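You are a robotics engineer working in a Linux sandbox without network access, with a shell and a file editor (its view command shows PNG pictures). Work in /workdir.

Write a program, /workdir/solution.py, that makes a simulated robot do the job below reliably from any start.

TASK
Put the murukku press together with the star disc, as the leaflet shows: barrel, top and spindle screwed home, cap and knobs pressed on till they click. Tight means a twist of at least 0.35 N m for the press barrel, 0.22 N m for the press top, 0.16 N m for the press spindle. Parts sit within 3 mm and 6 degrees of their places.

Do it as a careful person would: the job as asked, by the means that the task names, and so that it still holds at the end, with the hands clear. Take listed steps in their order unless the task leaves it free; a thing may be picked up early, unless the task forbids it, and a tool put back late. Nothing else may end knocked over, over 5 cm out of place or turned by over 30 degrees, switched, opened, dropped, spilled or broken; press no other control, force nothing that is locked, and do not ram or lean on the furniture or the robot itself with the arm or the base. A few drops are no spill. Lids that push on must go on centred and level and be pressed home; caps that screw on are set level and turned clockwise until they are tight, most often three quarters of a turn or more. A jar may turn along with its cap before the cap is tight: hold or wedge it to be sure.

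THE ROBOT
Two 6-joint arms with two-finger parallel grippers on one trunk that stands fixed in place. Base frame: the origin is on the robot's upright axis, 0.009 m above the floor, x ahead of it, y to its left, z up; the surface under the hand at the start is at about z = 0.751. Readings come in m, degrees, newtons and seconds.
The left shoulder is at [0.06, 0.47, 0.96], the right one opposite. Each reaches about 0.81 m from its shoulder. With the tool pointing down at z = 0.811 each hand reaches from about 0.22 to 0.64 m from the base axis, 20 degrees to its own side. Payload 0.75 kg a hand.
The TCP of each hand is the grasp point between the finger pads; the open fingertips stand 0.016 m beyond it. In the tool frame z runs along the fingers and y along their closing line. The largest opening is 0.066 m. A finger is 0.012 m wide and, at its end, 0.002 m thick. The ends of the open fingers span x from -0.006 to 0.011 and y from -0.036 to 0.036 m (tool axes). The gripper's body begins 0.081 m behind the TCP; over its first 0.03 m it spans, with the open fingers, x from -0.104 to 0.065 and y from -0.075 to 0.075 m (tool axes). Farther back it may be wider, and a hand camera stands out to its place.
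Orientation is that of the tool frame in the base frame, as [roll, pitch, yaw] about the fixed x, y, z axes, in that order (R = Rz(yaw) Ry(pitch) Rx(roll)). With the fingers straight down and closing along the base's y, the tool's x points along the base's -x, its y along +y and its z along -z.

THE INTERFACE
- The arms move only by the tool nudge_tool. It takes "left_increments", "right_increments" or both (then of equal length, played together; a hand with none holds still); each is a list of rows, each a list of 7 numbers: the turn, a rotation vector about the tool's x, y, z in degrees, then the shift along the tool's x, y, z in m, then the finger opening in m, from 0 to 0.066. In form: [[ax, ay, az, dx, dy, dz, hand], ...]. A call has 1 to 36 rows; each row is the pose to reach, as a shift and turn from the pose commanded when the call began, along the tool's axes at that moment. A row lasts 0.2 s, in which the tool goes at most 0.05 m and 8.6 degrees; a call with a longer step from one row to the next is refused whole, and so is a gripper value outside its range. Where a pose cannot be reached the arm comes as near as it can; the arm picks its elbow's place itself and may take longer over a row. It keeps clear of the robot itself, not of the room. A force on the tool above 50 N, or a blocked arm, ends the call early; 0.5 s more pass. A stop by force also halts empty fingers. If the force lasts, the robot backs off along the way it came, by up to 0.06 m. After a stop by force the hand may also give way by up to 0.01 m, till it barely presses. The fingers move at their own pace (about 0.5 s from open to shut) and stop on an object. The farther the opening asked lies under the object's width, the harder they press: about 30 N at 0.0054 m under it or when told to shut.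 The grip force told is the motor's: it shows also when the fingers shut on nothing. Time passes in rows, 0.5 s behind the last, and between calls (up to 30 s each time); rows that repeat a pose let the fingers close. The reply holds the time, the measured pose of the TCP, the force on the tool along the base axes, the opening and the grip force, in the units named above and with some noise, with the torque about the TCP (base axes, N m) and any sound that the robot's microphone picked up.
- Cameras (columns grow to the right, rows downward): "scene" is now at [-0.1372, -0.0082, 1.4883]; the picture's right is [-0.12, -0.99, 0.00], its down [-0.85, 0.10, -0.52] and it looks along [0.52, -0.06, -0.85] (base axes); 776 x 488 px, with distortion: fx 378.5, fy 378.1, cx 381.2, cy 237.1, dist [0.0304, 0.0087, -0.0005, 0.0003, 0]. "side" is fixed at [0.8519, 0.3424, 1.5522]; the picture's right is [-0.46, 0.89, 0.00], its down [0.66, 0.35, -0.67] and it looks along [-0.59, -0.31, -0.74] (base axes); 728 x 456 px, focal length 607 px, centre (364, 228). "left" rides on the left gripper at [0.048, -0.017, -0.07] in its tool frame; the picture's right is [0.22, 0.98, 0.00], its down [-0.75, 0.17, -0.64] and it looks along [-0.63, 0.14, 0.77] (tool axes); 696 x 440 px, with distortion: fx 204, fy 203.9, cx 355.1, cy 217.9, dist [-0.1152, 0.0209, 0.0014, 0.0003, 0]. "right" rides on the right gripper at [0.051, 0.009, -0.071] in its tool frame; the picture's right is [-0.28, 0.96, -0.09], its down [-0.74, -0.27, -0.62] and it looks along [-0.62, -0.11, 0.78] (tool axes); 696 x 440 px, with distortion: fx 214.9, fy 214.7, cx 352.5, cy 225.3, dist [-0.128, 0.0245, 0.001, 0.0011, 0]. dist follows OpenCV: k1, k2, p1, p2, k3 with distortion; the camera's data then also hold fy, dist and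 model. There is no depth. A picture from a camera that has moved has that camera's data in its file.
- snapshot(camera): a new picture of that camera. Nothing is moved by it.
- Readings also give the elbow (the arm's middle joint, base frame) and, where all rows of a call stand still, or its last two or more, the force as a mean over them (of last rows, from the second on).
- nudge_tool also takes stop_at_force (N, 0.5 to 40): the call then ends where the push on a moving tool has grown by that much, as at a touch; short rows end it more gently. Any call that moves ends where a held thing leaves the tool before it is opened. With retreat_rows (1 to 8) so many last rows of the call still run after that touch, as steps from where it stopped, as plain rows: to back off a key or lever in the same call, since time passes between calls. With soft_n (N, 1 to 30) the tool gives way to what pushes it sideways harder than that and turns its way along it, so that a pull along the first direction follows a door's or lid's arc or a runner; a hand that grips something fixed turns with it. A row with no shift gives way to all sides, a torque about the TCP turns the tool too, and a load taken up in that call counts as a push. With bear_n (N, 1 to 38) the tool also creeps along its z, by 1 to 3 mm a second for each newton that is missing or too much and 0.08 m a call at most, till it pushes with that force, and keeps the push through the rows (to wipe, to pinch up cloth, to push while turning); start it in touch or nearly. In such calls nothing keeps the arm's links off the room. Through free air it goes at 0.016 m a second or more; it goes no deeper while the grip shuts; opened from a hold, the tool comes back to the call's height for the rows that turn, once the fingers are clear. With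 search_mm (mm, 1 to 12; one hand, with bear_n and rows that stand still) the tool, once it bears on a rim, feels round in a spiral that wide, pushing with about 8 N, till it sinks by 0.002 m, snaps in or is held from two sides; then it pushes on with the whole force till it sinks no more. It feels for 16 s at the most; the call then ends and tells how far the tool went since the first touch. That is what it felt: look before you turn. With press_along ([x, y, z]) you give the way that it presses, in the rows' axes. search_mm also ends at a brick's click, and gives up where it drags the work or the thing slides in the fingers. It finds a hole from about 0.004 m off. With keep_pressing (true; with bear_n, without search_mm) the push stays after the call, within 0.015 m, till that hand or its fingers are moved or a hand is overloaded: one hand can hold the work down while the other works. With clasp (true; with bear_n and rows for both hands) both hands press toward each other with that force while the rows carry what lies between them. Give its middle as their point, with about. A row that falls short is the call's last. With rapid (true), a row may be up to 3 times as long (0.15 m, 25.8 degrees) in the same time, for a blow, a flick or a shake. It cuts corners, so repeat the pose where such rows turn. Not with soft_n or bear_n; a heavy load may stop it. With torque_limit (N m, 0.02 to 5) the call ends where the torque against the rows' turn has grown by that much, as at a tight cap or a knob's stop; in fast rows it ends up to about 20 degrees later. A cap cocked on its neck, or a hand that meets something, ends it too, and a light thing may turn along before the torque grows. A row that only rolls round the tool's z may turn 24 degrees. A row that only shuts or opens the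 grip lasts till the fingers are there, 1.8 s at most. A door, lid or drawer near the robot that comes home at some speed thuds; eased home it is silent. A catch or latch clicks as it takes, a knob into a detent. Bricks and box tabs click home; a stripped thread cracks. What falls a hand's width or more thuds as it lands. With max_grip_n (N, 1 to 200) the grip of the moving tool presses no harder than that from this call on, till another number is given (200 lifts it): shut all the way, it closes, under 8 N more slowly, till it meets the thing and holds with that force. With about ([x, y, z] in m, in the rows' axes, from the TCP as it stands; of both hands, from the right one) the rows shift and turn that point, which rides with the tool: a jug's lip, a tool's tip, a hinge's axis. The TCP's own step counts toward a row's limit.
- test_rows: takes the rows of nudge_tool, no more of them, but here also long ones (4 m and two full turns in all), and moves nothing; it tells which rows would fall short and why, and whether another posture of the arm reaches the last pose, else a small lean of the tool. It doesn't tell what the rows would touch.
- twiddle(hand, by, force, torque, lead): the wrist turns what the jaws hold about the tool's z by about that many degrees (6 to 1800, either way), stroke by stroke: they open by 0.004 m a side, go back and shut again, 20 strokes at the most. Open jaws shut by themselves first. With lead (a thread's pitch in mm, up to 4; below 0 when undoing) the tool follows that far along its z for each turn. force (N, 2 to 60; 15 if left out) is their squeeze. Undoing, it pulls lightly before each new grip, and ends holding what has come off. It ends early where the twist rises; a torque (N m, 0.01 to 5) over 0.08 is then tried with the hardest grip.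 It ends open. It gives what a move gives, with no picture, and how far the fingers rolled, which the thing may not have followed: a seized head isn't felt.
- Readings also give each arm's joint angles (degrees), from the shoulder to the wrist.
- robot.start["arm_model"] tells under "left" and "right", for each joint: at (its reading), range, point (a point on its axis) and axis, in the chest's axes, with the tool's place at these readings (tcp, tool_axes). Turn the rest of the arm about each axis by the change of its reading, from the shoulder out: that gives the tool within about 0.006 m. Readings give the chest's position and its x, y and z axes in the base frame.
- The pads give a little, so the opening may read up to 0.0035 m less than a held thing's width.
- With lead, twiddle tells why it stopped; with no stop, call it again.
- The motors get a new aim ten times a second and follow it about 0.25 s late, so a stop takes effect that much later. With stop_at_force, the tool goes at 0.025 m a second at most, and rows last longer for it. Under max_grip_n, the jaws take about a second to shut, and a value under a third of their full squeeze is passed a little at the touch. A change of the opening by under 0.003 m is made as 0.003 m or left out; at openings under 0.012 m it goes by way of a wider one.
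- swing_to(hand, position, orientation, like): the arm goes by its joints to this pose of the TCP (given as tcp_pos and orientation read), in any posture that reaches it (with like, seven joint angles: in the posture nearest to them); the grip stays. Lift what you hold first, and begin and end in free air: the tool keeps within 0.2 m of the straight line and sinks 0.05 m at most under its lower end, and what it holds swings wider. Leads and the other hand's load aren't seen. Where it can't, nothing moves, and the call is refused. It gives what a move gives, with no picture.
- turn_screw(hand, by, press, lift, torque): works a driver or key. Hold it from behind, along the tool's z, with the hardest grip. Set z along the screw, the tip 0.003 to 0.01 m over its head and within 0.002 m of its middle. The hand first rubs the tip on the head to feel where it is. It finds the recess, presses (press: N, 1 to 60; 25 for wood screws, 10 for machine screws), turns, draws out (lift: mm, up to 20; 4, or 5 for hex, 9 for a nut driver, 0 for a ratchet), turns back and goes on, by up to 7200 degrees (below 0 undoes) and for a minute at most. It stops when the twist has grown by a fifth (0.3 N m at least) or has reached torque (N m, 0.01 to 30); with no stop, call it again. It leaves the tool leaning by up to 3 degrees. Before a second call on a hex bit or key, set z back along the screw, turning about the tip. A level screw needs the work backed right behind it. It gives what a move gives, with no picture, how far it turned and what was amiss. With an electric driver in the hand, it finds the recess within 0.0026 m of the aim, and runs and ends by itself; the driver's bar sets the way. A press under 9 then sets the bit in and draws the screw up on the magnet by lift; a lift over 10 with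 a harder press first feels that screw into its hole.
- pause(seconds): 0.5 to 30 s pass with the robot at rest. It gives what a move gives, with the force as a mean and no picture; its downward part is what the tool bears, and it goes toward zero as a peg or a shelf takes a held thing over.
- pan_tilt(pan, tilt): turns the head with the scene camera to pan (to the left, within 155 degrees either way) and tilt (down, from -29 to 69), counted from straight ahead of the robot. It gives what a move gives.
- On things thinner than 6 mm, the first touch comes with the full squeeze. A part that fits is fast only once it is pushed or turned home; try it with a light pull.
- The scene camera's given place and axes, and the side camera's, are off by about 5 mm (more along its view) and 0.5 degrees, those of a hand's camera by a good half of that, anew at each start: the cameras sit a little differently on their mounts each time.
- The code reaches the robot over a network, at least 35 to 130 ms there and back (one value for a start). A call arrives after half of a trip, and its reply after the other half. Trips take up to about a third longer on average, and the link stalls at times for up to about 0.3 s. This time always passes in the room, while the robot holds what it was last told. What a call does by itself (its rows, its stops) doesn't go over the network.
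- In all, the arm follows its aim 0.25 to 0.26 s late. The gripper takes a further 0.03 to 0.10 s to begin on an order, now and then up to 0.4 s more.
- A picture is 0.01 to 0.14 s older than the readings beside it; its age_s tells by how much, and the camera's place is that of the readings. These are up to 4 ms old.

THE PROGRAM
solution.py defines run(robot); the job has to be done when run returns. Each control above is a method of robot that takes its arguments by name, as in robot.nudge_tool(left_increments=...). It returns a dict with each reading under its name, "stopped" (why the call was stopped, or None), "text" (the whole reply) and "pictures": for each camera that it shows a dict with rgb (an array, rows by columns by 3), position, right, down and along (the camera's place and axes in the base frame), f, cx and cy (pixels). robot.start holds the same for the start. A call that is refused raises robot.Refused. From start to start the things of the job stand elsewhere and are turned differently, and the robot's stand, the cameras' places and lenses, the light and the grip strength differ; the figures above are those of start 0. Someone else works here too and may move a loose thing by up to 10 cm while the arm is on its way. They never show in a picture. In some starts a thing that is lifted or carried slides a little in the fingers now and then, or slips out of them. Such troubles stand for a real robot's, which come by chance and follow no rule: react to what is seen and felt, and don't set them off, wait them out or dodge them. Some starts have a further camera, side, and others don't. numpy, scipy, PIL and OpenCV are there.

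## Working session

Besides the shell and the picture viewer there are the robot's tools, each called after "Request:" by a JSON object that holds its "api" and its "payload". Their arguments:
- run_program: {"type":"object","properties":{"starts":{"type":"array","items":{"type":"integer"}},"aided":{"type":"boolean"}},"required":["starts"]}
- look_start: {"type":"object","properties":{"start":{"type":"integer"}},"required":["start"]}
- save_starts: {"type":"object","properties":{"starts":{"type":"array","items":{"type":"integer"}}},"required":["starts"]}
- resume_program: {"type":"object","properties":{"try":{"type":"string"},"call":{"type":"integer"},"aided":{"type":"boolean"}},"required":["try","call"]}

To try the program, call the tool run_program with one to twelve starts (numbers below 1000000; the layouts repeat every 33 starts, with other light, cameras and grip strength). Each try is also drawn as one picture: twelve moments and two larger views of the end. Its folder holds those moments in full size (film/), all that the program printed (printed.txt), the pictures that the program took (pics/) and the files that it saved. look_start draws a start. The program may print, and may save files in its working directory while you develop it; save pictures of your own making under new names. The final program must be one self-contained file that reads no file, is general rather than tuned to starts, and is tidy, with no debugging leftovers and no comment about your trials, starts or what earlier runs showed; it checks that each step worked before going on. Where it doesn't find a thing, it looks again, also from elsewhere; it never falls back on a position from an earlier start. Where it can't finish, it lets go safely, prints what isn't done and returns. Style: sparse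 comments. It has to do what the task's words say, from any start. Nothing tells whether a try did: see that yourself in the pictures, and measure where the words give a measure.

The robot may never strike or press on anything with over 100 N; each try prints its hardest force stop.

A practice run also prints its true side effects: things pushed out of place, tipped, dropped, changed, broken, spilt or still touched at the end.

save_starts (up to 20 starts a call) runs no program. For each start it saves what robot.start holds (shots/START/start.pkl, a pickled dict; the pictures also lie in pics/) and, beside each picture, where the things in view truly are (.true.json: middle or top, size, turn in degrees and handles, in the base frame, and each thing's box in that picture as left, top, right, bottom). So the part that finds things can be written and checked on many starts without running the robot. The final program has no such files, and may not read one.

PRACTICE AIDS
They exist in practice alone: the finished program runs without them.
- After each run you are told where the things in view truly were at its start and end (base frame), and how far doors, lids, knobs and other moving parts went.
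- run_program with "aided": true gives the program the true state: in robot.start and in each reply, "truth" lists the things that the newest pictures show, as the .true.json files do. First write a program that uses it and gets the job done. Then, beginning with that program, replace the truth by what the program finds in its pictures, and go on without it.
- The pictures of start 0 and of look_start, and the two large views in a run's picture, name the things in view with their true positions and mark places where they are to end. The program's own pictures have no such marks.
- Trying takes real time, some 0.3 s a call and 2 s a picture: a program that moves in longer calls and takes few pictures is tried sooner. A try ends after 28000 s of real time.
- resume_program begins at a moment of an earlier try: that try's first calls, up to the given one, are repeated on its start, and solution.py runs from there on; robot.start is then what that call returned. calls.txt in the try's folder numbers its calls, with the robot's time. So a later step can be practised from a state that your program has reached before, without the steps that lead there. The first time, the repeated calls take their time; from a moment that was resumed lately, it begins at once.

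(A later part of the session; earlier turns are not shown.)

```bash
cd /workdir && wc -l src/*.py && cat src/70_fitting.py src/80_run.py
```

```text
  197 src/10_geom.py
   22 src/15_hand.py
  143 src/20_view.py
  185 src/25_shapes.py
   23 src/26_parts.py
  151 src/30_calib.py
  175 src/40_arm.py
  127 src/45_bench.py
   55 src/50_survey.py
  236 src/55_find.py
  184 src/60_grasp.py
  122 src/65_postures.py
  361 src/70_fitting.py
   13 src/80_run.py
 1994 total


# ---------------------------------------------------------------- fitting a part

# The part that each goes on, and the heights on it (mm) where its foot enters, is let go and ends.
Seat = namedtuple('Seat', 'under entry rest home')
SEATS = {'disc': Seat('stand', 76, 82, 64.6), 'barrel': Seat('stand', 76, 72.8, 66.3), 'piston': Seat('barrel', 75, 25, 0),
         'top': Seat('barrel', 75, 69.2, 63.3), 'spindle': Seat('top', 32, 29.6, 9.9),
         'handle': Seat('spindle', 81, 70.6, 61), 'cap': Seat('spindle', 81, 75.3, 74.8), 'knob': Seat('handle', 24, 9, 8.5)}
# A thread's pitch, the ledge that the fingertips bear on and the width over it (mm), and the twist when tight (N m).
Thread = namedtuple('Thread', 'pitch ledge width tight')
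THREADS = {'barrel': Thread(2, 17, 50, 0.35), 'top': Thread(2, 16, 26, 0.22), 'spindle': Thread(4.9, 61, 10.6, 0.16)}
PIN = 53.1


class Fitting:
    """One part's way from the table to its place on the press."""

    def __init__(self, bench, kind):
        self.bench, self.bot, self.kind, self.seat = bench, bench.bot, kind, SEATS[kind]
        self.arm, self.part, self.x = None, None, 0
        self.arc = 75 * (kind == 'spindle')
        self.rises = np.linspace(0, max(self.seat.entry - self.seat.rest, 0) + 24, 3) * MM
        self.onward = cache(self.onward)
        if kind == 'knob':
            last = bench.press[-1]
            away_from = last.middle if last.kind == 'knob' else 0 * X
            self.x = max((PIN, -PIN), key=lambda x: norm(bench.part('handle').point(0, x) - away_from))

    def spot(self, height):
        return self.bench.part(self.seat.under).point(height, self.x)

    def offset(self, part):
        """How far the part's foot is off the axis, and how high, in mm."""
        off = (pos(part.at) - self.spot(0)) / MM / self.bench.scale
        return norm(off[:2]), off[2]

    @property
    def carried(self):
        if not self.arm.holding:
            raise Trouble('it slipped out of the fingers')
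        return self.arm.load.moved(self.arm.at @ self.arm.load.at)

    def onward(self, arm, hold):
        there = Thing(self.kind, pose(self.spot(self.seat.rest)), self.bench.scale)
        costs = grasp_costs(self.bench, arm, grasps(there, hold, LEANS, np.arange(0, 360, 15) * DEG),
                            opening_for(there, hold, 8), self.rises)
        return with_arc(costs, self.arc // 15).min(1) + 1.3 * abs(LEANS - BEST_LEAN.get(self.kind, 40 * DEG))

    def fetch(self):
        bench = self.bench
        for _ in range(8):
            for arm in self.bot.arms:
                bench.park(arm)
            if not any(t.kind == self.kind for t in bench.loose):
                search(bench)
            things = [t for t in bench.loose if t.kind == self.kind]
            if not things:
                raise Trouble('it is not to be seen')
            grasp, rest = min((plan_grasp(bench, t, self.onward) for t in things), key=lambda g: g.cost), None
            if grasp.cost > 18:
                cost, first, place = min((plan_shift(bench, t, self.onward) for t in things), key=lambda plan: plan[0])
                if cost + 6 < grasp.cost:
                    grasp, rest = first, place
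            if not grasp.arm:
                raise Trouble('no hand can take hold of it')
            note('  grasp', grasp.cost, grasp.arm.name, grasp.hold[:3], np.arccos(-axis_of(grasp.tool) @ axis_of(grasp.thing.at)) / DEG, bool(rest))
            self.arm = grasp.arm
            if pick_up(bench, grasp):
                if not rest:
                    return
                set_down(bench, self.arm, rest)
        raise Trouble('it could not be picked up')

    def views(self, others):
        views = [arm.look() for arm in self.bot.arms if norm(pos(arm.at) - self.spot(self.seat.entry)) < 0.22]
        return sight_press(self.bench, views, others)

    def sight_load(self, widely=False):
        """Finds anew how the load sits in the fingers, as seen against its seat."""
        arm, part = self.arm, self.carried
        slips = grid([0, -12, 12, -26, 26, -42, 42], [0, -4, 4]) if widely else grid([0], [0, -3, 3])
        guesses = [part.moved(turned(part.at @ pose(along * MM * Z), turn(rot(arm.at)[:, 1] * angle * DEG),
                                     part.point(arm.hold.height))) for angle, along in slips]
        part, score = likeliest(guesses, self.views([part]), 2 * MM, (4 if widely else 1) * DEG, self.bench.press)
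        note('  load', self.bot.robot.n, (pos(part.at) - self.spot(self.seat.entry)) / MM, part.tilt / DEG)
        if score < 0.12:
            raise Trouble('it is not seen in the fingers')
        arm.load = part.moved(inverse(arm.at) @ part.at)

    def aimed(self, height):
        """The tool pose, near the present one, that holds the load upright at this height over its seat."""
        r = uprighting(axis_of(self.carried.at)) @ rot(self.arm.at)
        return pose(self.spot(height) - r @ pos(self.arm.load.at), r)

    def offer(self):
        """Brings the load over its seat, with the other hand looking on."""
        bench, arm = self.bench, self.arm
        for _ in range(3):
            bench.park(arm.other)
            tool = place_for(bench, arm, pose(self.spot(self.seat.rest)), self.rises, self.arc)
            bench.go(arm, arm.solve(shifted(tool, self.rises[-1] * Z), arm.solve(tool)[4]), arm.load)
            arm.plans = list(self.first_stroke(tool))
            bench.placed = [self.carried, arm.load.moved(tool @ arm.load.at)]
            watch(bench, arm.other, self.spot(self.seat.entry + 8))
            bench.placed = []
            self.sight_load(widely=True)
            if self.carried.tilt < 7 * DEG:
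                return
        raise Trouble('it keeps slipping in the fingers')

    def lowest(self):
        """How low the load may be taken; the disc and the piston go as far as the fingers can follow."""
        if self.kind not in ('disc', 'piston'):
            return self.seat.rest - 2.5
        heights = np.arange(self.seat.rest + 5, self.seat.home, -0.5)
        fingers = apply(np.array([self.aimed(h) for h in heights]), hand_balls(self.arm.opening + 6 * MM)[:, :3])
        room = self.bench.part(self.seat.under).distance(fingers).min(1)
        return heights[np.minimum.accumulate(room) > 2.5 * MM].min(initial=heights[0])

    def lower(self, aside):
        """Lets the load down into its seat. Tells if it went in."""
        arm, (_, entry, rest, _), lowest = self.arm, self.seat, self.lowest()
        hover = max(entry + 2, lowest)
        arm.move(self.aimed(hover + 4), 0.006)
        self.sight_load()
        ok = arm.settle(shifted(self.aimed(hover), aside), self.spot(hover), 10)
        note('  settled', ok, (pos(self.carried.at) - self.spot(entry)) / MM)
        if self.kind == 'disc':
            return self.offset(self.carried)[0] < 0.9
        bias, stalls, height = arm.bias, 0, self.offset(self.carried)[1]
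        while stalls < 2 and height > lowest + 1.5:
            goal = max(height - (2.5 if height > entry - 4 else 6), lowest)
            arm.creep(shifted(self.aimed(goal), aside), self.spot(goal))
            height, before = self.offset(self.carried)[1], height
            stalls = stalls + 1 if before - height < 0.5 else 0
            note('    down', (pos(self.carried.at) - self.spot(entry)) / MM, arm.force[2])
        arm.bias = bias
        self.sight_load()
        off, height = self.offset(self.carried)
        return off < 2 and height < rest + min(2.2, 0.55 * (entry - rest))

    def first_stroke(self, tool):
        """The postures of a clockwise turn from this tool pose, as far as the arm gets."""
        path = self.arm.solve(turned(tool, about(2, -np.arange(0, self.arc + 1, STRIDE) * DEG), self.spot(0)), self.arm.q[4])
        good = (self.arm.slack(path) > 0) & (abs(np.diff(path, axis=0, prepend=path[:1])).max(1) < 30 * DEG)
        good &= self.bench.gaps(self.arm, path, self.arm.opening + 0.01).min(1) > 2 * MM
        return path[:max(np.cumprod(good).sum(), 1)]

    def insert(self):
        arm = self.arm
        self.offer()
        self.bot.heard = ''
        for reach, heading in [(0, 0), (0, 0), (0.8, 0), (0.8, 120), (0.8, 240), (1.3, 60), (1.3, 180), (1.3, 300)]:
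            if self.lower(reach * MM * about(2, heading * DEG)[:, 0]):
                break
        else:
            raise Trouble('it does not go in')
        if self.arc:
            arm.follow(self.first_stroke(self.aimed(self.seat.rest - 3)))
        if self.kind in ('cap', 'knob'):
            self.push(38)
        self.part = self.carried
        draw_back(arm, arm.opening + (0.006 if self.kind == 'piston' else 0.011))
        self.inspect()

    def inspect(self):
        """Finds how the part sits on the press."""
        heights = sorted({self.seat.home, min(self.seat.rest, self.seat.entry), self.offset(self.part)[1]})
        upright = uprighting(axis_of(self.part.at)) @ rot(self.part.at)
        guesses = [self.part.moved(pose(self.spot(height), upright)) for height in heights]
        views = self.views(guesses[:1])
        guesses = [self.part.moved(pose(self.spot(height), about(2, yaw * DEG) @ upright))
                   for height, yaw in grid(heights, range(0, 180 if self.kind == 'handle' else 1, 6))]
        self.part, score = likeliest(guesses, views, np.array([0.7, 0.7, 3]) * MM, np.array([1.5, 1.5, 4]) * DEG, self.bench.press)
        note('  INSPECT', self.bot.robot.n, self.offset(self.part)[0], self.offset(self.part)[1] - self.seat.home, self.part.tilt / DEG, score)
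        if score < 0.12:
            self.part = None
            raise Trouble('it is not seen on the press')
        self.bench.placed = [self.part]

    @property
    def home(self):
        off, height = self.offset(self.part)
        return off < 2.2 and abs(height - self.seat.home) < 2.2 and self.part.tilt < 5 * DEG

    def push(self, most):
        """Presses down ever harder till it clicks; off the axis, a little inward and clockwise, so the press stays put."""
        arm = self.arm
        aim, q, start, calm = arm.aim, arm.q, pos(arm.at), min(arm.force[2], 4)
        inward = (self.bench.press[0].middle - self.spot(0)) * [1, 1, 0] / (PIN * MM)
        for asked in np.arange(2, most, 2.5):
            drift = (pos(arm.at) - start) * [1, 1, 0]
            note('    push', asked, (pos(arm.at) - start) / MM, arm.force[2], self.bot.heard)
            if 'snap' in self.bot.heard or arm.force[2] - calm > most or norm(drift) > 5 * MM:
                break
            force = asked * (0.2 * inward + 0.1 * np.cross(Z, inward) - Z) - 0.6 * drift / MM
            if arm.send([aim + arm.bending(q, np.r_[force, 0, 0, 0])] * 3):
                break
        arm.follow([q])

    def clear(self):
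        """Parks both arms, the one farther from the press first."""
        for arm in sorted(self.bot.arms, key=lambda arm: arm is self.arm):
            self.bench.park(arm)

    def look_again(self):
        watch(self.bench, self.arm.other, self.spot(self.seat.entry))
        self.inspect()

    def screw(self):
        """Turns the part, stroke by stroke, down its thread and tight."""
        bench, (pitch, ledge, width, tight), home = self.bench, THREADS[self.kind], self.seat.home
        width, height = width * MM * bench.scale, self.offset(self.part)[1]
        opening, rise = min(width + 0.014, WIDE), self.part.height - ledge * MM + 0.01
        self.clear()
        arm, stroke = self.arm, _ = plan_strokes(bench, self.part, ledge, opening)
        # The twist is read true only with the wrist in the plane of the arm.
        aside = np.cross(axis_of(stroke), unit(self.spot(0) - arm.shoulder))[:, 2]
        probe = np.argmin(abs(aside[1:-1]) - 1e-4 * np.arange(len(stroke) - 2))
        lead, counted, tries = pitch * STRIDE / 360, height, 0
        for number in range(60):
            to_go = int((min(height, counted + 1) - home) / lead)
            ending = to_go < probe + 8
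            first, last = (max(probe - max(to_go, 10), 0), probe) if ending else (0, min(len(stroke) - 1, to_go))
            start = shifted(stroke[first], self.spot(height))
            if number:
                arm.track(arm.solve(shifted(stroke[first:done + 1][::-1], self.spot(height + 4)), 1), 0)
            else:
                come_down(bench, arm, start, opening, rise, 1)
            arm.move(start)
            arm.settle(start, pos(start), 3, across=0.6 * MM, up=MM)
            if abs(arm.grip(0) - width + MM) > 3 * MM:
                raise Trouble('the fingers did not close on it')
            sunk = lead * np.arange(last - first + 1)
            path = arm.solve(shifted(stroke[first:last + 1], self.spot(height) - sunk[:, None] * MM * Z), 1)
            if arm.follow(path, 2, 4):
                raise Trouble(self.bot.reply['stopped'])
            height, counted, done = height - sunk[-1], min(counted, height) - 0.7 * sunk[-1], last
            note('  stroke', self.bot.robot.n, height + sunk[-1] - home, last - first, step_between(arm.tool(path[-1]), arm.at)[:3] / MM, arm.twist(self.spot(0)), arm.opening / MM)
            due = min(height, counted + 1) < home - 0.3 or arm.twist(self.spot(0)) > 0.13
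            twist = self.tighten(tight + 0.17) if ending and due else 0
            tries += twist > 0.2
            if twist > tight + 0.17 - 0.04 * tries or tries > 3 or counted < home - 1 - 1.5 * pitch:
                break
            arm.grip(opening)
            part = self.part.moved(pose(self.spot(max(height, home))))
            views = self.views([part])
            part = part.moved(pose(self.spot(max(height, home))))
            self.part = part.fitted(views, np.array([0.1, 0.1, 2]) * MM, others=bench.press)
            height = np.clip(self.offset(self.part)[1], home, self.seat.entry)
        draw_back(arm, opening, rise)
        self.part = self.part.moved(pose(self.spot(max(height, home))))
        bench.placed = [self.part]
        note('  TIGHT', twist)
        return twist >= tight

    def tighten(self, wanted):
        """Twists the gripped part, bearing down so that the stand does not turn along. Returns the twist that it took."""
        arm, foot, start, twists = self.arm, self.spot(0), self.arm.at, [0]
        arm.bias, arm.going = np.zeros(6), np.zeros(6)
        ahead = arm.aims_for(arm.q[None])[0] - arm.q
        for step in range(14):
            tool = turned(start, about(2, -1.25 * step * DEG), foot)
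            drift = pos(arm.at) - pos(tool)
            q = arm.solve(shifted(tool, max(drift[2], -6 * MM) * Z), 1)
            force = -min(10 + 4 * step, 14 + 45 * max(twists), 36) * Z - 0.5 * drift * [1, 1, 0] / MM
            if arm.send([q + ahead + arm.bending(q, np.r_[force, 0, 0, 0])] * 4):
                raise Trouble(self.bot.reply['stopped'])
            twists.append(arm.twist(foot))
            note('    twist', step, arm.twist(foot), force[2], arm.force[2], (step_between(start, arm.at) / np.r_[[MM] * 3, [DEG] * 3])[[0, 1, 2, 5]])
            if min(twists[-2:]) > wanted or step > 2 and max(twists[-2:]) < 0.14:
                break
        arm.send([arm.q + ahead] * 2)
        self.bench.press = [t.moved(shifted(t.at, drift * [1, 1, 0])) for t in self.bench.press]
        return sorted(twists)[-2]

    def drop_handle(self):
        """Pushes the bar round with a fingertip, so that the handle drops once it matches the hexagon."""
        angles = heading_of(rot(self.part.at)[:, 0]) + np.linspace(50, -50, 46) * DEG
        self.clear()
        self.bench.placed = []
        paths = [self.spot(self.seat.rest + 3.5) + 0.026 * self.bench.scale * about(2, angles + end)[..., 0] for end in (0, np.pi)]
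        arm, tools = self.arm, _ = plan_touch(self.bench, paths)
        self.bench.placed = [self.part]
        come_down(self.bench, arm, tools[0], 0)
        arm.move(tools[0], 0.005)
        arm.settle(tools[0], pos(tools[0]), 3, across=MM, up=0.7 * MM)
        arm.follow(arm.solve(tools, arm.q[4]))
        draw_back(arm, 0)
        arm.grip(WIDE)
        self.look_again()

    def press_on(self, most):
        """Presses on the part's top with shut fingertips."""
        self.clear()
        arm, (tool,) = self.arm, _ = plan_touch(self.bench, [apply(self.part.at, self.part.height * Z[None])])
        come_down(self.bench, arm, tool, 0)
        arm.move(shifted(tool, 0.004 * Z), 0.005)
        arm.settle(shifted(tool, 0.003 * Z), pos(tool), 4, across=0.6 * MM)
        arm.move(shifted(tool, -0.002 * Z), 0.002)
        self.push(most)
        draw_back(arm, 0)
        arm.grip(WIDE)
        self.look_again()

    def fasten(self):
        if self.kind in THREADS:
            tight = self.screw()
            self.look_again()
            if not tight:
                raise Trouble('it is not tight')
        elif self.kind == 'handle' and not self.home:
            self.drop_handle()
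        elif self.kind in ('cap', 'knob') and 'snap' not in self.bot.heard:
            self.press_on(40)
            if 'snap' not in self.bot.heard:
                raise Trouble('it did not click')
        elif not self.home:
            self.press_on(6)
        if not self.home:
            raise Trouble('it does not sit in its place')

    def recover(self):
        """Frees the hands and finds out where the part has got to."""
        bench, arm = self.bench, self.arm
        if arm and arm.load and not arm.holding:
            self.part = arm.load.moved(arm.at @ arm.load.at)
            self.part = self.part if self.offset(self.part)[0] < 30 else None
        free_hands(bench)
        if self.part:
            bench.placed = [self.part]
            for arm in self.bot.arms:
                watch(bench, arm, self.spot(self.seat.entry))
            with suppress(Trouble):
                self.inspect()
            self.clear()
        if self.part and (self.part.tilt > 6 * DEG or self.offset(self.part)[0] > 3) and self.kind != 'disc':
            bench.loose.append(self.part)
            self.part = None
        bench.placed = [self.part] if self.part else []

    def carry_out(self):
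        for tries_left in reversed(range(6)):
            try:
                if not self.part:
                    self.fetch()
                    self.insert()
                self.fasten()
                break
            except Trouble as trouble:
                print(f'{self.kind}: {trouble}')
                note('TROUBLE', self.bot.robot.n, trouble)
                if not tries_left:
                    raise
                self.recover()
        yaw = heading_of(rot(self.part.at)[:, 0])
        height = (self.offset(self.part)[1] + self.seat.home) / 2
        self.bench.press.append(self.part.moved(pose(self.spot(height), about(2, yaw))))
        self.bench.placed = []
        self.clear()


def run(robot):
    bench = Bench(Bot(robot))
    try:
        survey(bench)
        for kind in STEPS:
            Fitting(bench, kind).carry_out()
        print('The press is put together.')
    except Trouble as trouble:
        print(f'Stopped: {trouble}. Not done:', ', '.join(STEPS[max(len(bench.press) - 1, 0):]))
        with suppress(Trouble):
            free_hands(bench)
```

```bash
cd /workdir && cat src/65_postures.py src/40_arm.py
```

```text
# ---------------------------------------------------------------- postures at the press

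STRIDE = 7.5


def watch(bench, arm, point):
    """Takes the hand's camera to a clear view of the point, across the other camera's. Tells if there is one."""
    heading, slope, roll, aside, far = grid(np.arange(0, 360, 15) * DEG, np.array([10, 22, 34, 48]) * DEG,
                                            np.arange(-180, 180, 30) * DEG, np.array([15, 35, 55]) * DEG,
                                            [0.13, 0.155, 0.185, 0.23]).T
    sight = about(2, heading) @ about(1, slope)
    r = sight @ about(0, roll) @ about(1, 90 * DEG + aside)
    eyes = point - far[:, None] * sight[..., 0]
    tools = pose(eyes - r @ pos(arm.eye.pose), r)
    q = arm.solve(tools)
    alike = np.cos(heading - heading_of(point - pos(arm.other.at @ arm.other.eye.pose))) ** 2
    shown = arm.eye.shows(apply(inverse(tools), point + grid(*[[-0.022, 0, 0.022]] * 3))).mean(1)
    cost = 25 * far + 2 * abs(slope - 22 * DEG) + 3 * alike - 5 * shown + 0.15 * norm(q - arm.q)
    usable = np.flatnonzero(arm.slack(q) > 2 * DEG)
    balls, radii = arm.other.balls(arm.other.q[None], WIDE)
    arm.grip(WIDE)
    for some in np.array_split(usable[np.argsort(cost[usable])], len(usable) // 150 + 1):
        for k in some[bench.gaps(arm, q[some], WIDE).min(1) > 0.014]:
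            line = np.linspace(point, eyes[k], 20)[4:]
            if (norm(line[:, None] - balls[0]) > radii).all() and bench.distance(line, bench.press).min() > 0:
                try:
                    bench.route(arm, q[k], leeway=2 * MM)
                except Trouble:
                    continue
                bench.go(arm, q[k])
                note('   watch', arm.name, far[k], slope[k] / DEG, roll[k] / DEG, aside[k] / DEG, alike[k], shown[k])
                return True
    return False


def sight_press(bench, views, others):
    """Finds the press anew. Returns the views, each moved so that it agrees with the press's upper parts."""
    group = [thing for thing in bench.press if thing.kind not in ('disc', 'piston', 'cap', 'knob')][-3:]
    turning = 3 * DEG * Z * (group[-1].kind == 'handle')
    fits, scores = [], []
    for step in sorted(grid(*[np.arange(-12, 13, 4) * MM] * 2, [0]), key=norm):
        guess = [t.moved(shifted(t.at, step)) for t in group]
        fit = fit_together(guess, views, np.array([3, 3, 0]) * MM, turning, (4 if fits else 2, 2, 1), others)
        fits.append(fit)
        scores.append(np.mean([t.agreement(views, [o for o in fit if o is not t] + others) for t in fit]))
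        if max(scores) > 0.4 - 0.012 * min(len(fits), 13):
            break
    found = fits[np.argmax(scores)]
    bench.press = [t.moved(found[-1].at @ inverse(group[-1].at) @ t.at) for t in bench.press]
    shifts = [fit_together(found[-2:], [v], MM, 0, (1.5, 1, 1), others)[-1].middle - found[-1].middle for v in views]
    note('   press', scores[0], max(scores), len(scores), (found[-1].middle - group[-1].middle)[:2] / MM, norm(np.array(shifts)) / MM)
    return [view.relative(pose(shift)) for view, shift in zip(views, shifts)]


def plan_strokes(bench, part, ledge, opening):
    """The arm that can turn the part best with its fingertips just over a ledge, and the tool poses of its clockwise
    stroke, from the part's foot."""
    best = (-np.inf,)
    for arm in bench.bot.arms:
        for lean in np.arange(0, 61, 6) * DEG:
            tools = grasps(part.moved(pose(pos(part.at))), Hold(ledge, 0, 3), [lean], -np.arange(0, 360, STRIDE) * DEG)[0]
            tools = shifted(tools, (part.point(ledge + 2.5)[2] - apply(tools[0], FINGER[0])[:, 2].min()) * Z)
            q, costs = arm.solve(tools, 1), bench.cost(arm, tools, opening, (0, 0.012), wrist=1)
            good = np.isfinite(costs) & (arm.slack(q) > 3 * DEG) & (abs(q - np.roll(q, 1, 0)).max(1) < 24 * DEG)
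            runs, count = ndimage.label(np.tile(good, 2))
            if count:
                run = np.flatnonzero(runs == np.bincount(runs)[1:].argmax() + 1) % len(good)
                merit = 3 * min(len(run) * STRIDE, 60) + len(run) * STRIDE - 1.5 * lean / DEG
                if merit > best[0] and len(run) > 4:
                    best = merit, arm, shifted(tools[run], -pos(part.at)), lean
    if len(best) == 1:
        raise Trouble('no hand can turn it')
    note('  strokes', best[1].name, len(best[2]) * 7.5, best[3] / DEG)
    return best[1:3]


def plan_touch(bench, paths):
    """An arm and the tool poses, all turned alike, that lead its shut fingertips along one of these paths."""
    lean, yaw = grid(np.arange(0, 51, 10), np.arange(-90, 91, 30)).T * DEG
    best = (np.inf,)
    for arm in bench.bot.arms:
        for path in paths:
            r = about(2, heading_of(path[0] - arm.shoulder)) @ about(1, -lean) @ about(2, yaw) @ DOWN
            tools = pose(path[:, None] - r @ PAD, r)
            costs = 4 * lean + abs(yaw) + np.max([bench.cost(arm, t, 0, (0.004, 0.025)) for t in tools[::9]], 0)
            if costs.min() < best[0]:
                best = costs.min(), arm, tools[:, costs.argmin()]
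    if len(best) == 1:
        raise Trouble('no fingertip can reach it')
    return best[1:]


def come_down(bench, arm, tool, opening, rise=0.02, wrist=None):
    bench.park(arm.other)
    arm.grip(opening)
    bench.go(arm, arm.solve(shifted(tool, rise * Z), arm.solve(tool, wrist)[4]))


def draw_back(arm, opening, rise=0.024):
    """Lets go and lifts the hand; a swing on the spot makes its aim known again after a stop."""
    arm.grip(opening)
    arm.load = None
    path = arm.line_to(shifted(arm.at, rise * Z), 0.006)
    arm.follow(path, 1)
    arm.swing(path[-1])


def free_hands(bench):
    """Lifts the hands off whatever they touch, sets a load down and parks them."""
    for arm in sorted(bench.bot.arms, key=lambda arm: arm.asked == 0):
        near = bench.gaps(arm, arm.q[None], arm.opening, arm.load).min() < 0.012
        if arm.load and arm.holding:
            arm.follow(arm.line_to(shifted(arm.at, near * (0.015 + arm.load.height) * Z), 0.006))
            arm.swing(arm.q)
            bench.park(arm.other)
            put_aside(bench, arm)
        else:
            draw_back(arm, arm.opening + 0.01 * arm.holding, 0.04 * near)
    for arm in sorted(bench.bot.arms, key=lambda arm: -bench.distance(pos(arm.at)[None])[0]):
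        bench.park(arm)


# ---------------------------------------------------------------- moving

class Arm(Chain):
    """Drives one arm in joint space, allowing for the joints' friction and softness."""
    SAG = np.array([0, 3.47, 1.78, 9.4, 5.0, 0]) * DEG
    FRICTION = np.array([[0.145, 0.415, 0.39, 0.06, 0.157, 0.13], [0, 1.81, 0, 3.3, 2.0, 0]]) * DEG
    STIFFNESS = np.array([43, 200, 227, 10.4, 37, 10.4])

    def __init__(self, bot, name):
        super().__init__(bot.robot.start, name)
        self.bot = bot
        self.q = self.joints(bot.reply)
        self.aim, self.bias, self.going = self.q.copy(), np.zeros(6), np.zeros(6)
        self.asked, self.load, self.hold, self.plans = WIDE, None, None, []
        self.eye = View(bot.reply['pictures'][name], self, self.q, WIDE).relative(self.at)
        self.parked = self.solve(pose([0.3, 0.5 * self.side, 1.08], DOWN))

    @property
    def at(self):
        return self.tool(self.q)

    @property
    def opening(self):
        return self.bot.reply[self.name + '_opening']

    @property
    def holding(self):
        return self.asked == 0 and self.opening > 5 * MM

    @property
    def force(self):
        return np.array(self.bot.reply.get(self.name + '_mean force', self.bot.reply[self.name + '_wrist_force']))

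    def twist(self, centre):
        """The torque on the tool about the upright through a point."""
        return (self.bot.reply[self.name + '_wrist_torque'] + np.cross(pos(self.at) - centre, self.force))[2]

    @property
    def other(self):
        return self.bot.arms[self.side > 0]

    def balls(self, q, opening, load=None):
        """The centres and radii of balls that make up the hand, its load and the forearm, in each posture."""
        balls = hand_balls(opening)
        if load:
            balls = np.vstack([balls, np.pad(load.skin(), ((0, 0), (0, 1)))])
        elbow, wrist, _ = self.links(q)
        forearm = wrist[:, None] + np.linspace(0, 1, 7)[:, None] * (elbow - wrist)[:, None]
        return np.concatenate([apply(self.tool(q), balls[:, :3]), forearm], 1), np.r_[balls[:, 3], [0.05] * 7]

    def send(self, aims, **options):
        """Plays joint aims as rows, with more rows between those that lie too far apart. Tells if they were stopped."""
        rows, last = [], self.aim
        for aim in aims:
            step = step_between(self.nominal(last), self.nominal(aim))
            count = int(max(norm(step[:3]) / 0.046, norm(step[3:]) / (8 * DEG))) + 1
            rows += list(np.linspace(last, aim, count + 1)[1:])
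            last = aim
        for first in range(0, len(rows), 36):
            part = np.array(rows[first:first + 36])
            steps = inverse(self.nominal(self.aim)) @ self.nominal(part)
            table = np.c_[turn_of(rot(steps)) / DEG, pos(steps), np.full(len(part), self.asked)]
            self.aim = part[-1]
            reply = self.bot.call('nudge_tool', **{self.name + '_increments': table.tolist()}, **options)
            if reply['stopped']:
                return self.halted()
        return False

    def halted(self):
        self.bias, self.going = np.zeros(6), np.zeros(6)
        self.aim = self.aims_for(self.q[None])[0]
        return True

    def bending(self, q, wrench):
        """How far the aims have to lie beyond the joints for the tool to exert this force and torque."""
        return self.jacobian(q).T @ wrench / self.STIFFNESS

    def aims_for(self, path):
        """The aims lead the joints by the sag under the arm's weight and by the friction."""
        elbow, wrist, tool = self.links(path[:, None] + np.vstack([np.zeros(6), 1e-5 * np.eye(6)]))
        height = (0.29 * elbow + 0.467 * wrist + 0.243 * pos(tool))[..., 2]
        aims = []
        for q, last, load in zip(path, [self.q, *path], (height[:, 1:] - height[:, :1]) / 1e-5):
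            self.going = np.clip(self.going + (q - last) / (0.02 * DEG), -1, 1)
            aims.append(q + self.bias + self.SAG * load + self.going * (self.FRICTION[0] + self.FRICTION[1] * abs(load)))
        return aims

    def follow(self, path, rest=2, push=0, **options):
        """Goes along a path, bearing down on the way if asked to. Tells if it was stopped."""
        aims = self.aims_for(np.array(path))
        pushing = [aim + self.bending(q, np.r_[-push * Z, 0, 0, 0]) for aim, q in zip(aims, path)]
        return self.send(pushing + rest * aims[-1:], **options)

    def swing(self, goal):
        """Goes straight in joint space."""
        self.bias = np.zeros(6)
        aim = self.aims_for(goal[None])[0]
        t = self.nominal(aim)
        try:
            reply = self.bot.call('swing_to', hand=self.name, position=pos(t).tolist(),
                                  orientation=Rotation.from_matrix(rot(t)).as_euler('xyz', degrees=True).tolist(),
                                  like=np.insert(aim * self.signs / DEG, 2, 0).tolist())
        except Trouble:
            return self.follow(np.linspace(self.q, goal, int(abs(goal - self.q).max() / (4 * DEG)) + 2)[1:])
        self.aim = aim
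        return bool(reply['stopped']) and self.halted()

    def line_to(self, target, pace=0.01):
        start = self.at
        step = step_between(start, target)
        count = int(max(norm(step[:3]) / pace, norm(step[3:]) / (6 * DEG))) + 1
        return self.solve(np.array([nudged(start, step * k / count) for k in range(1, count + 1)]), self.q[4])

    def track(self, path, rest):
        """Follows a path and learns from the miss at its end."""
        if self.follow(path, rest):
            raise Trouble(self.bot.reply['stopped'])
        self.bias = np.clip(self.bias + 0.4 * (path[-1] - self.q), -DEG, DEG)

    def move(self, target, pace=0.01):
        self.track(self.line_to(target, pace), 2)

    def creep(self, target, point, across=0.3 * MM, up=0.8 * MM):
        """Takes a point of the tool (given at the target) nearer, by the joints that can do it most finely.
        Tells if it is there already."""
        weigh = np.block([[np.eye(3), -skew(point - pos(target))], [np.zeros((3, 3)), np.eye(3)]])
        weigh /= np.array([across, across, up, 0.7 * DEG, 0.7 * DEG, 1.5 * DEG])[:, None]
        miss = weigh @ step_between(self.at, target)
        if max(norm(miss[:2]), abs(miss[2]), norm(miss[3:])) < 1.4:
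            return True
        effect, choices = weigh @ self.jacobian(self.q), grid(*[[0, 1]] * 6)[1:]
        moves = np.linalg.pinv(effect * choices[:, None]) @ miss
        scatter = choices * (0.025 * DEG + 0.1 * abs(np.sign(moves) - self.going) * self.FRICTION[0])
        left = norm(moves @ effect.T - miss) ** 2 + norm(scatter * norm(effect.T)) ** 2
        self.track([self.q + moves[np.argmin(left)]], 1)
        return False

    def settle(self, target, point, tries, **limits):
        return any(self.creep(target, point, **limits) for _ in range(tries))

    def grip(self, opening, force=200):
        self.asked = float(np.clip(opening, 0, WIDE))
        self.send([self.aim] * 2, max_grip_n=force)
        return self.opening

    def look(self):
        if not self.bot.still:
            self.bot.call('pause', seconds=0.5)
        picture = self.bot.call('snapshot', camera=self.name)['pictures'][self.name]
        view = View(picture, self, self.q, self.opening)
        view.mask_fingers((self.other.at, self.other.opening))
        return view


class Bot:
    def __init__(self, robot):
        self.robot, self.reply, self.still, self.heard = robot, robot.start, True, ''
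        self.arms = [Arm(self, 'left'), Arm(self, 'right')]

    def call(self, control, **arguments):
        try:
            reply = getattr(self.robot, control)(**arguments)
        except self.robot.Refused as refusal:
            raise Trouble(str(refusal)) from refusal
        self.heard += str(reply.get('heard', ''))
        if 'left_joint angles' in reply:
            self.reply, self.still = reply, control != 'swing_to'
            for arm in self.arms:
                arm.q = arm.joints(reply)
        return reply

    def look(self):
        return View(self.call('snapshot', camera='scene')['pictures']['scene'])
```

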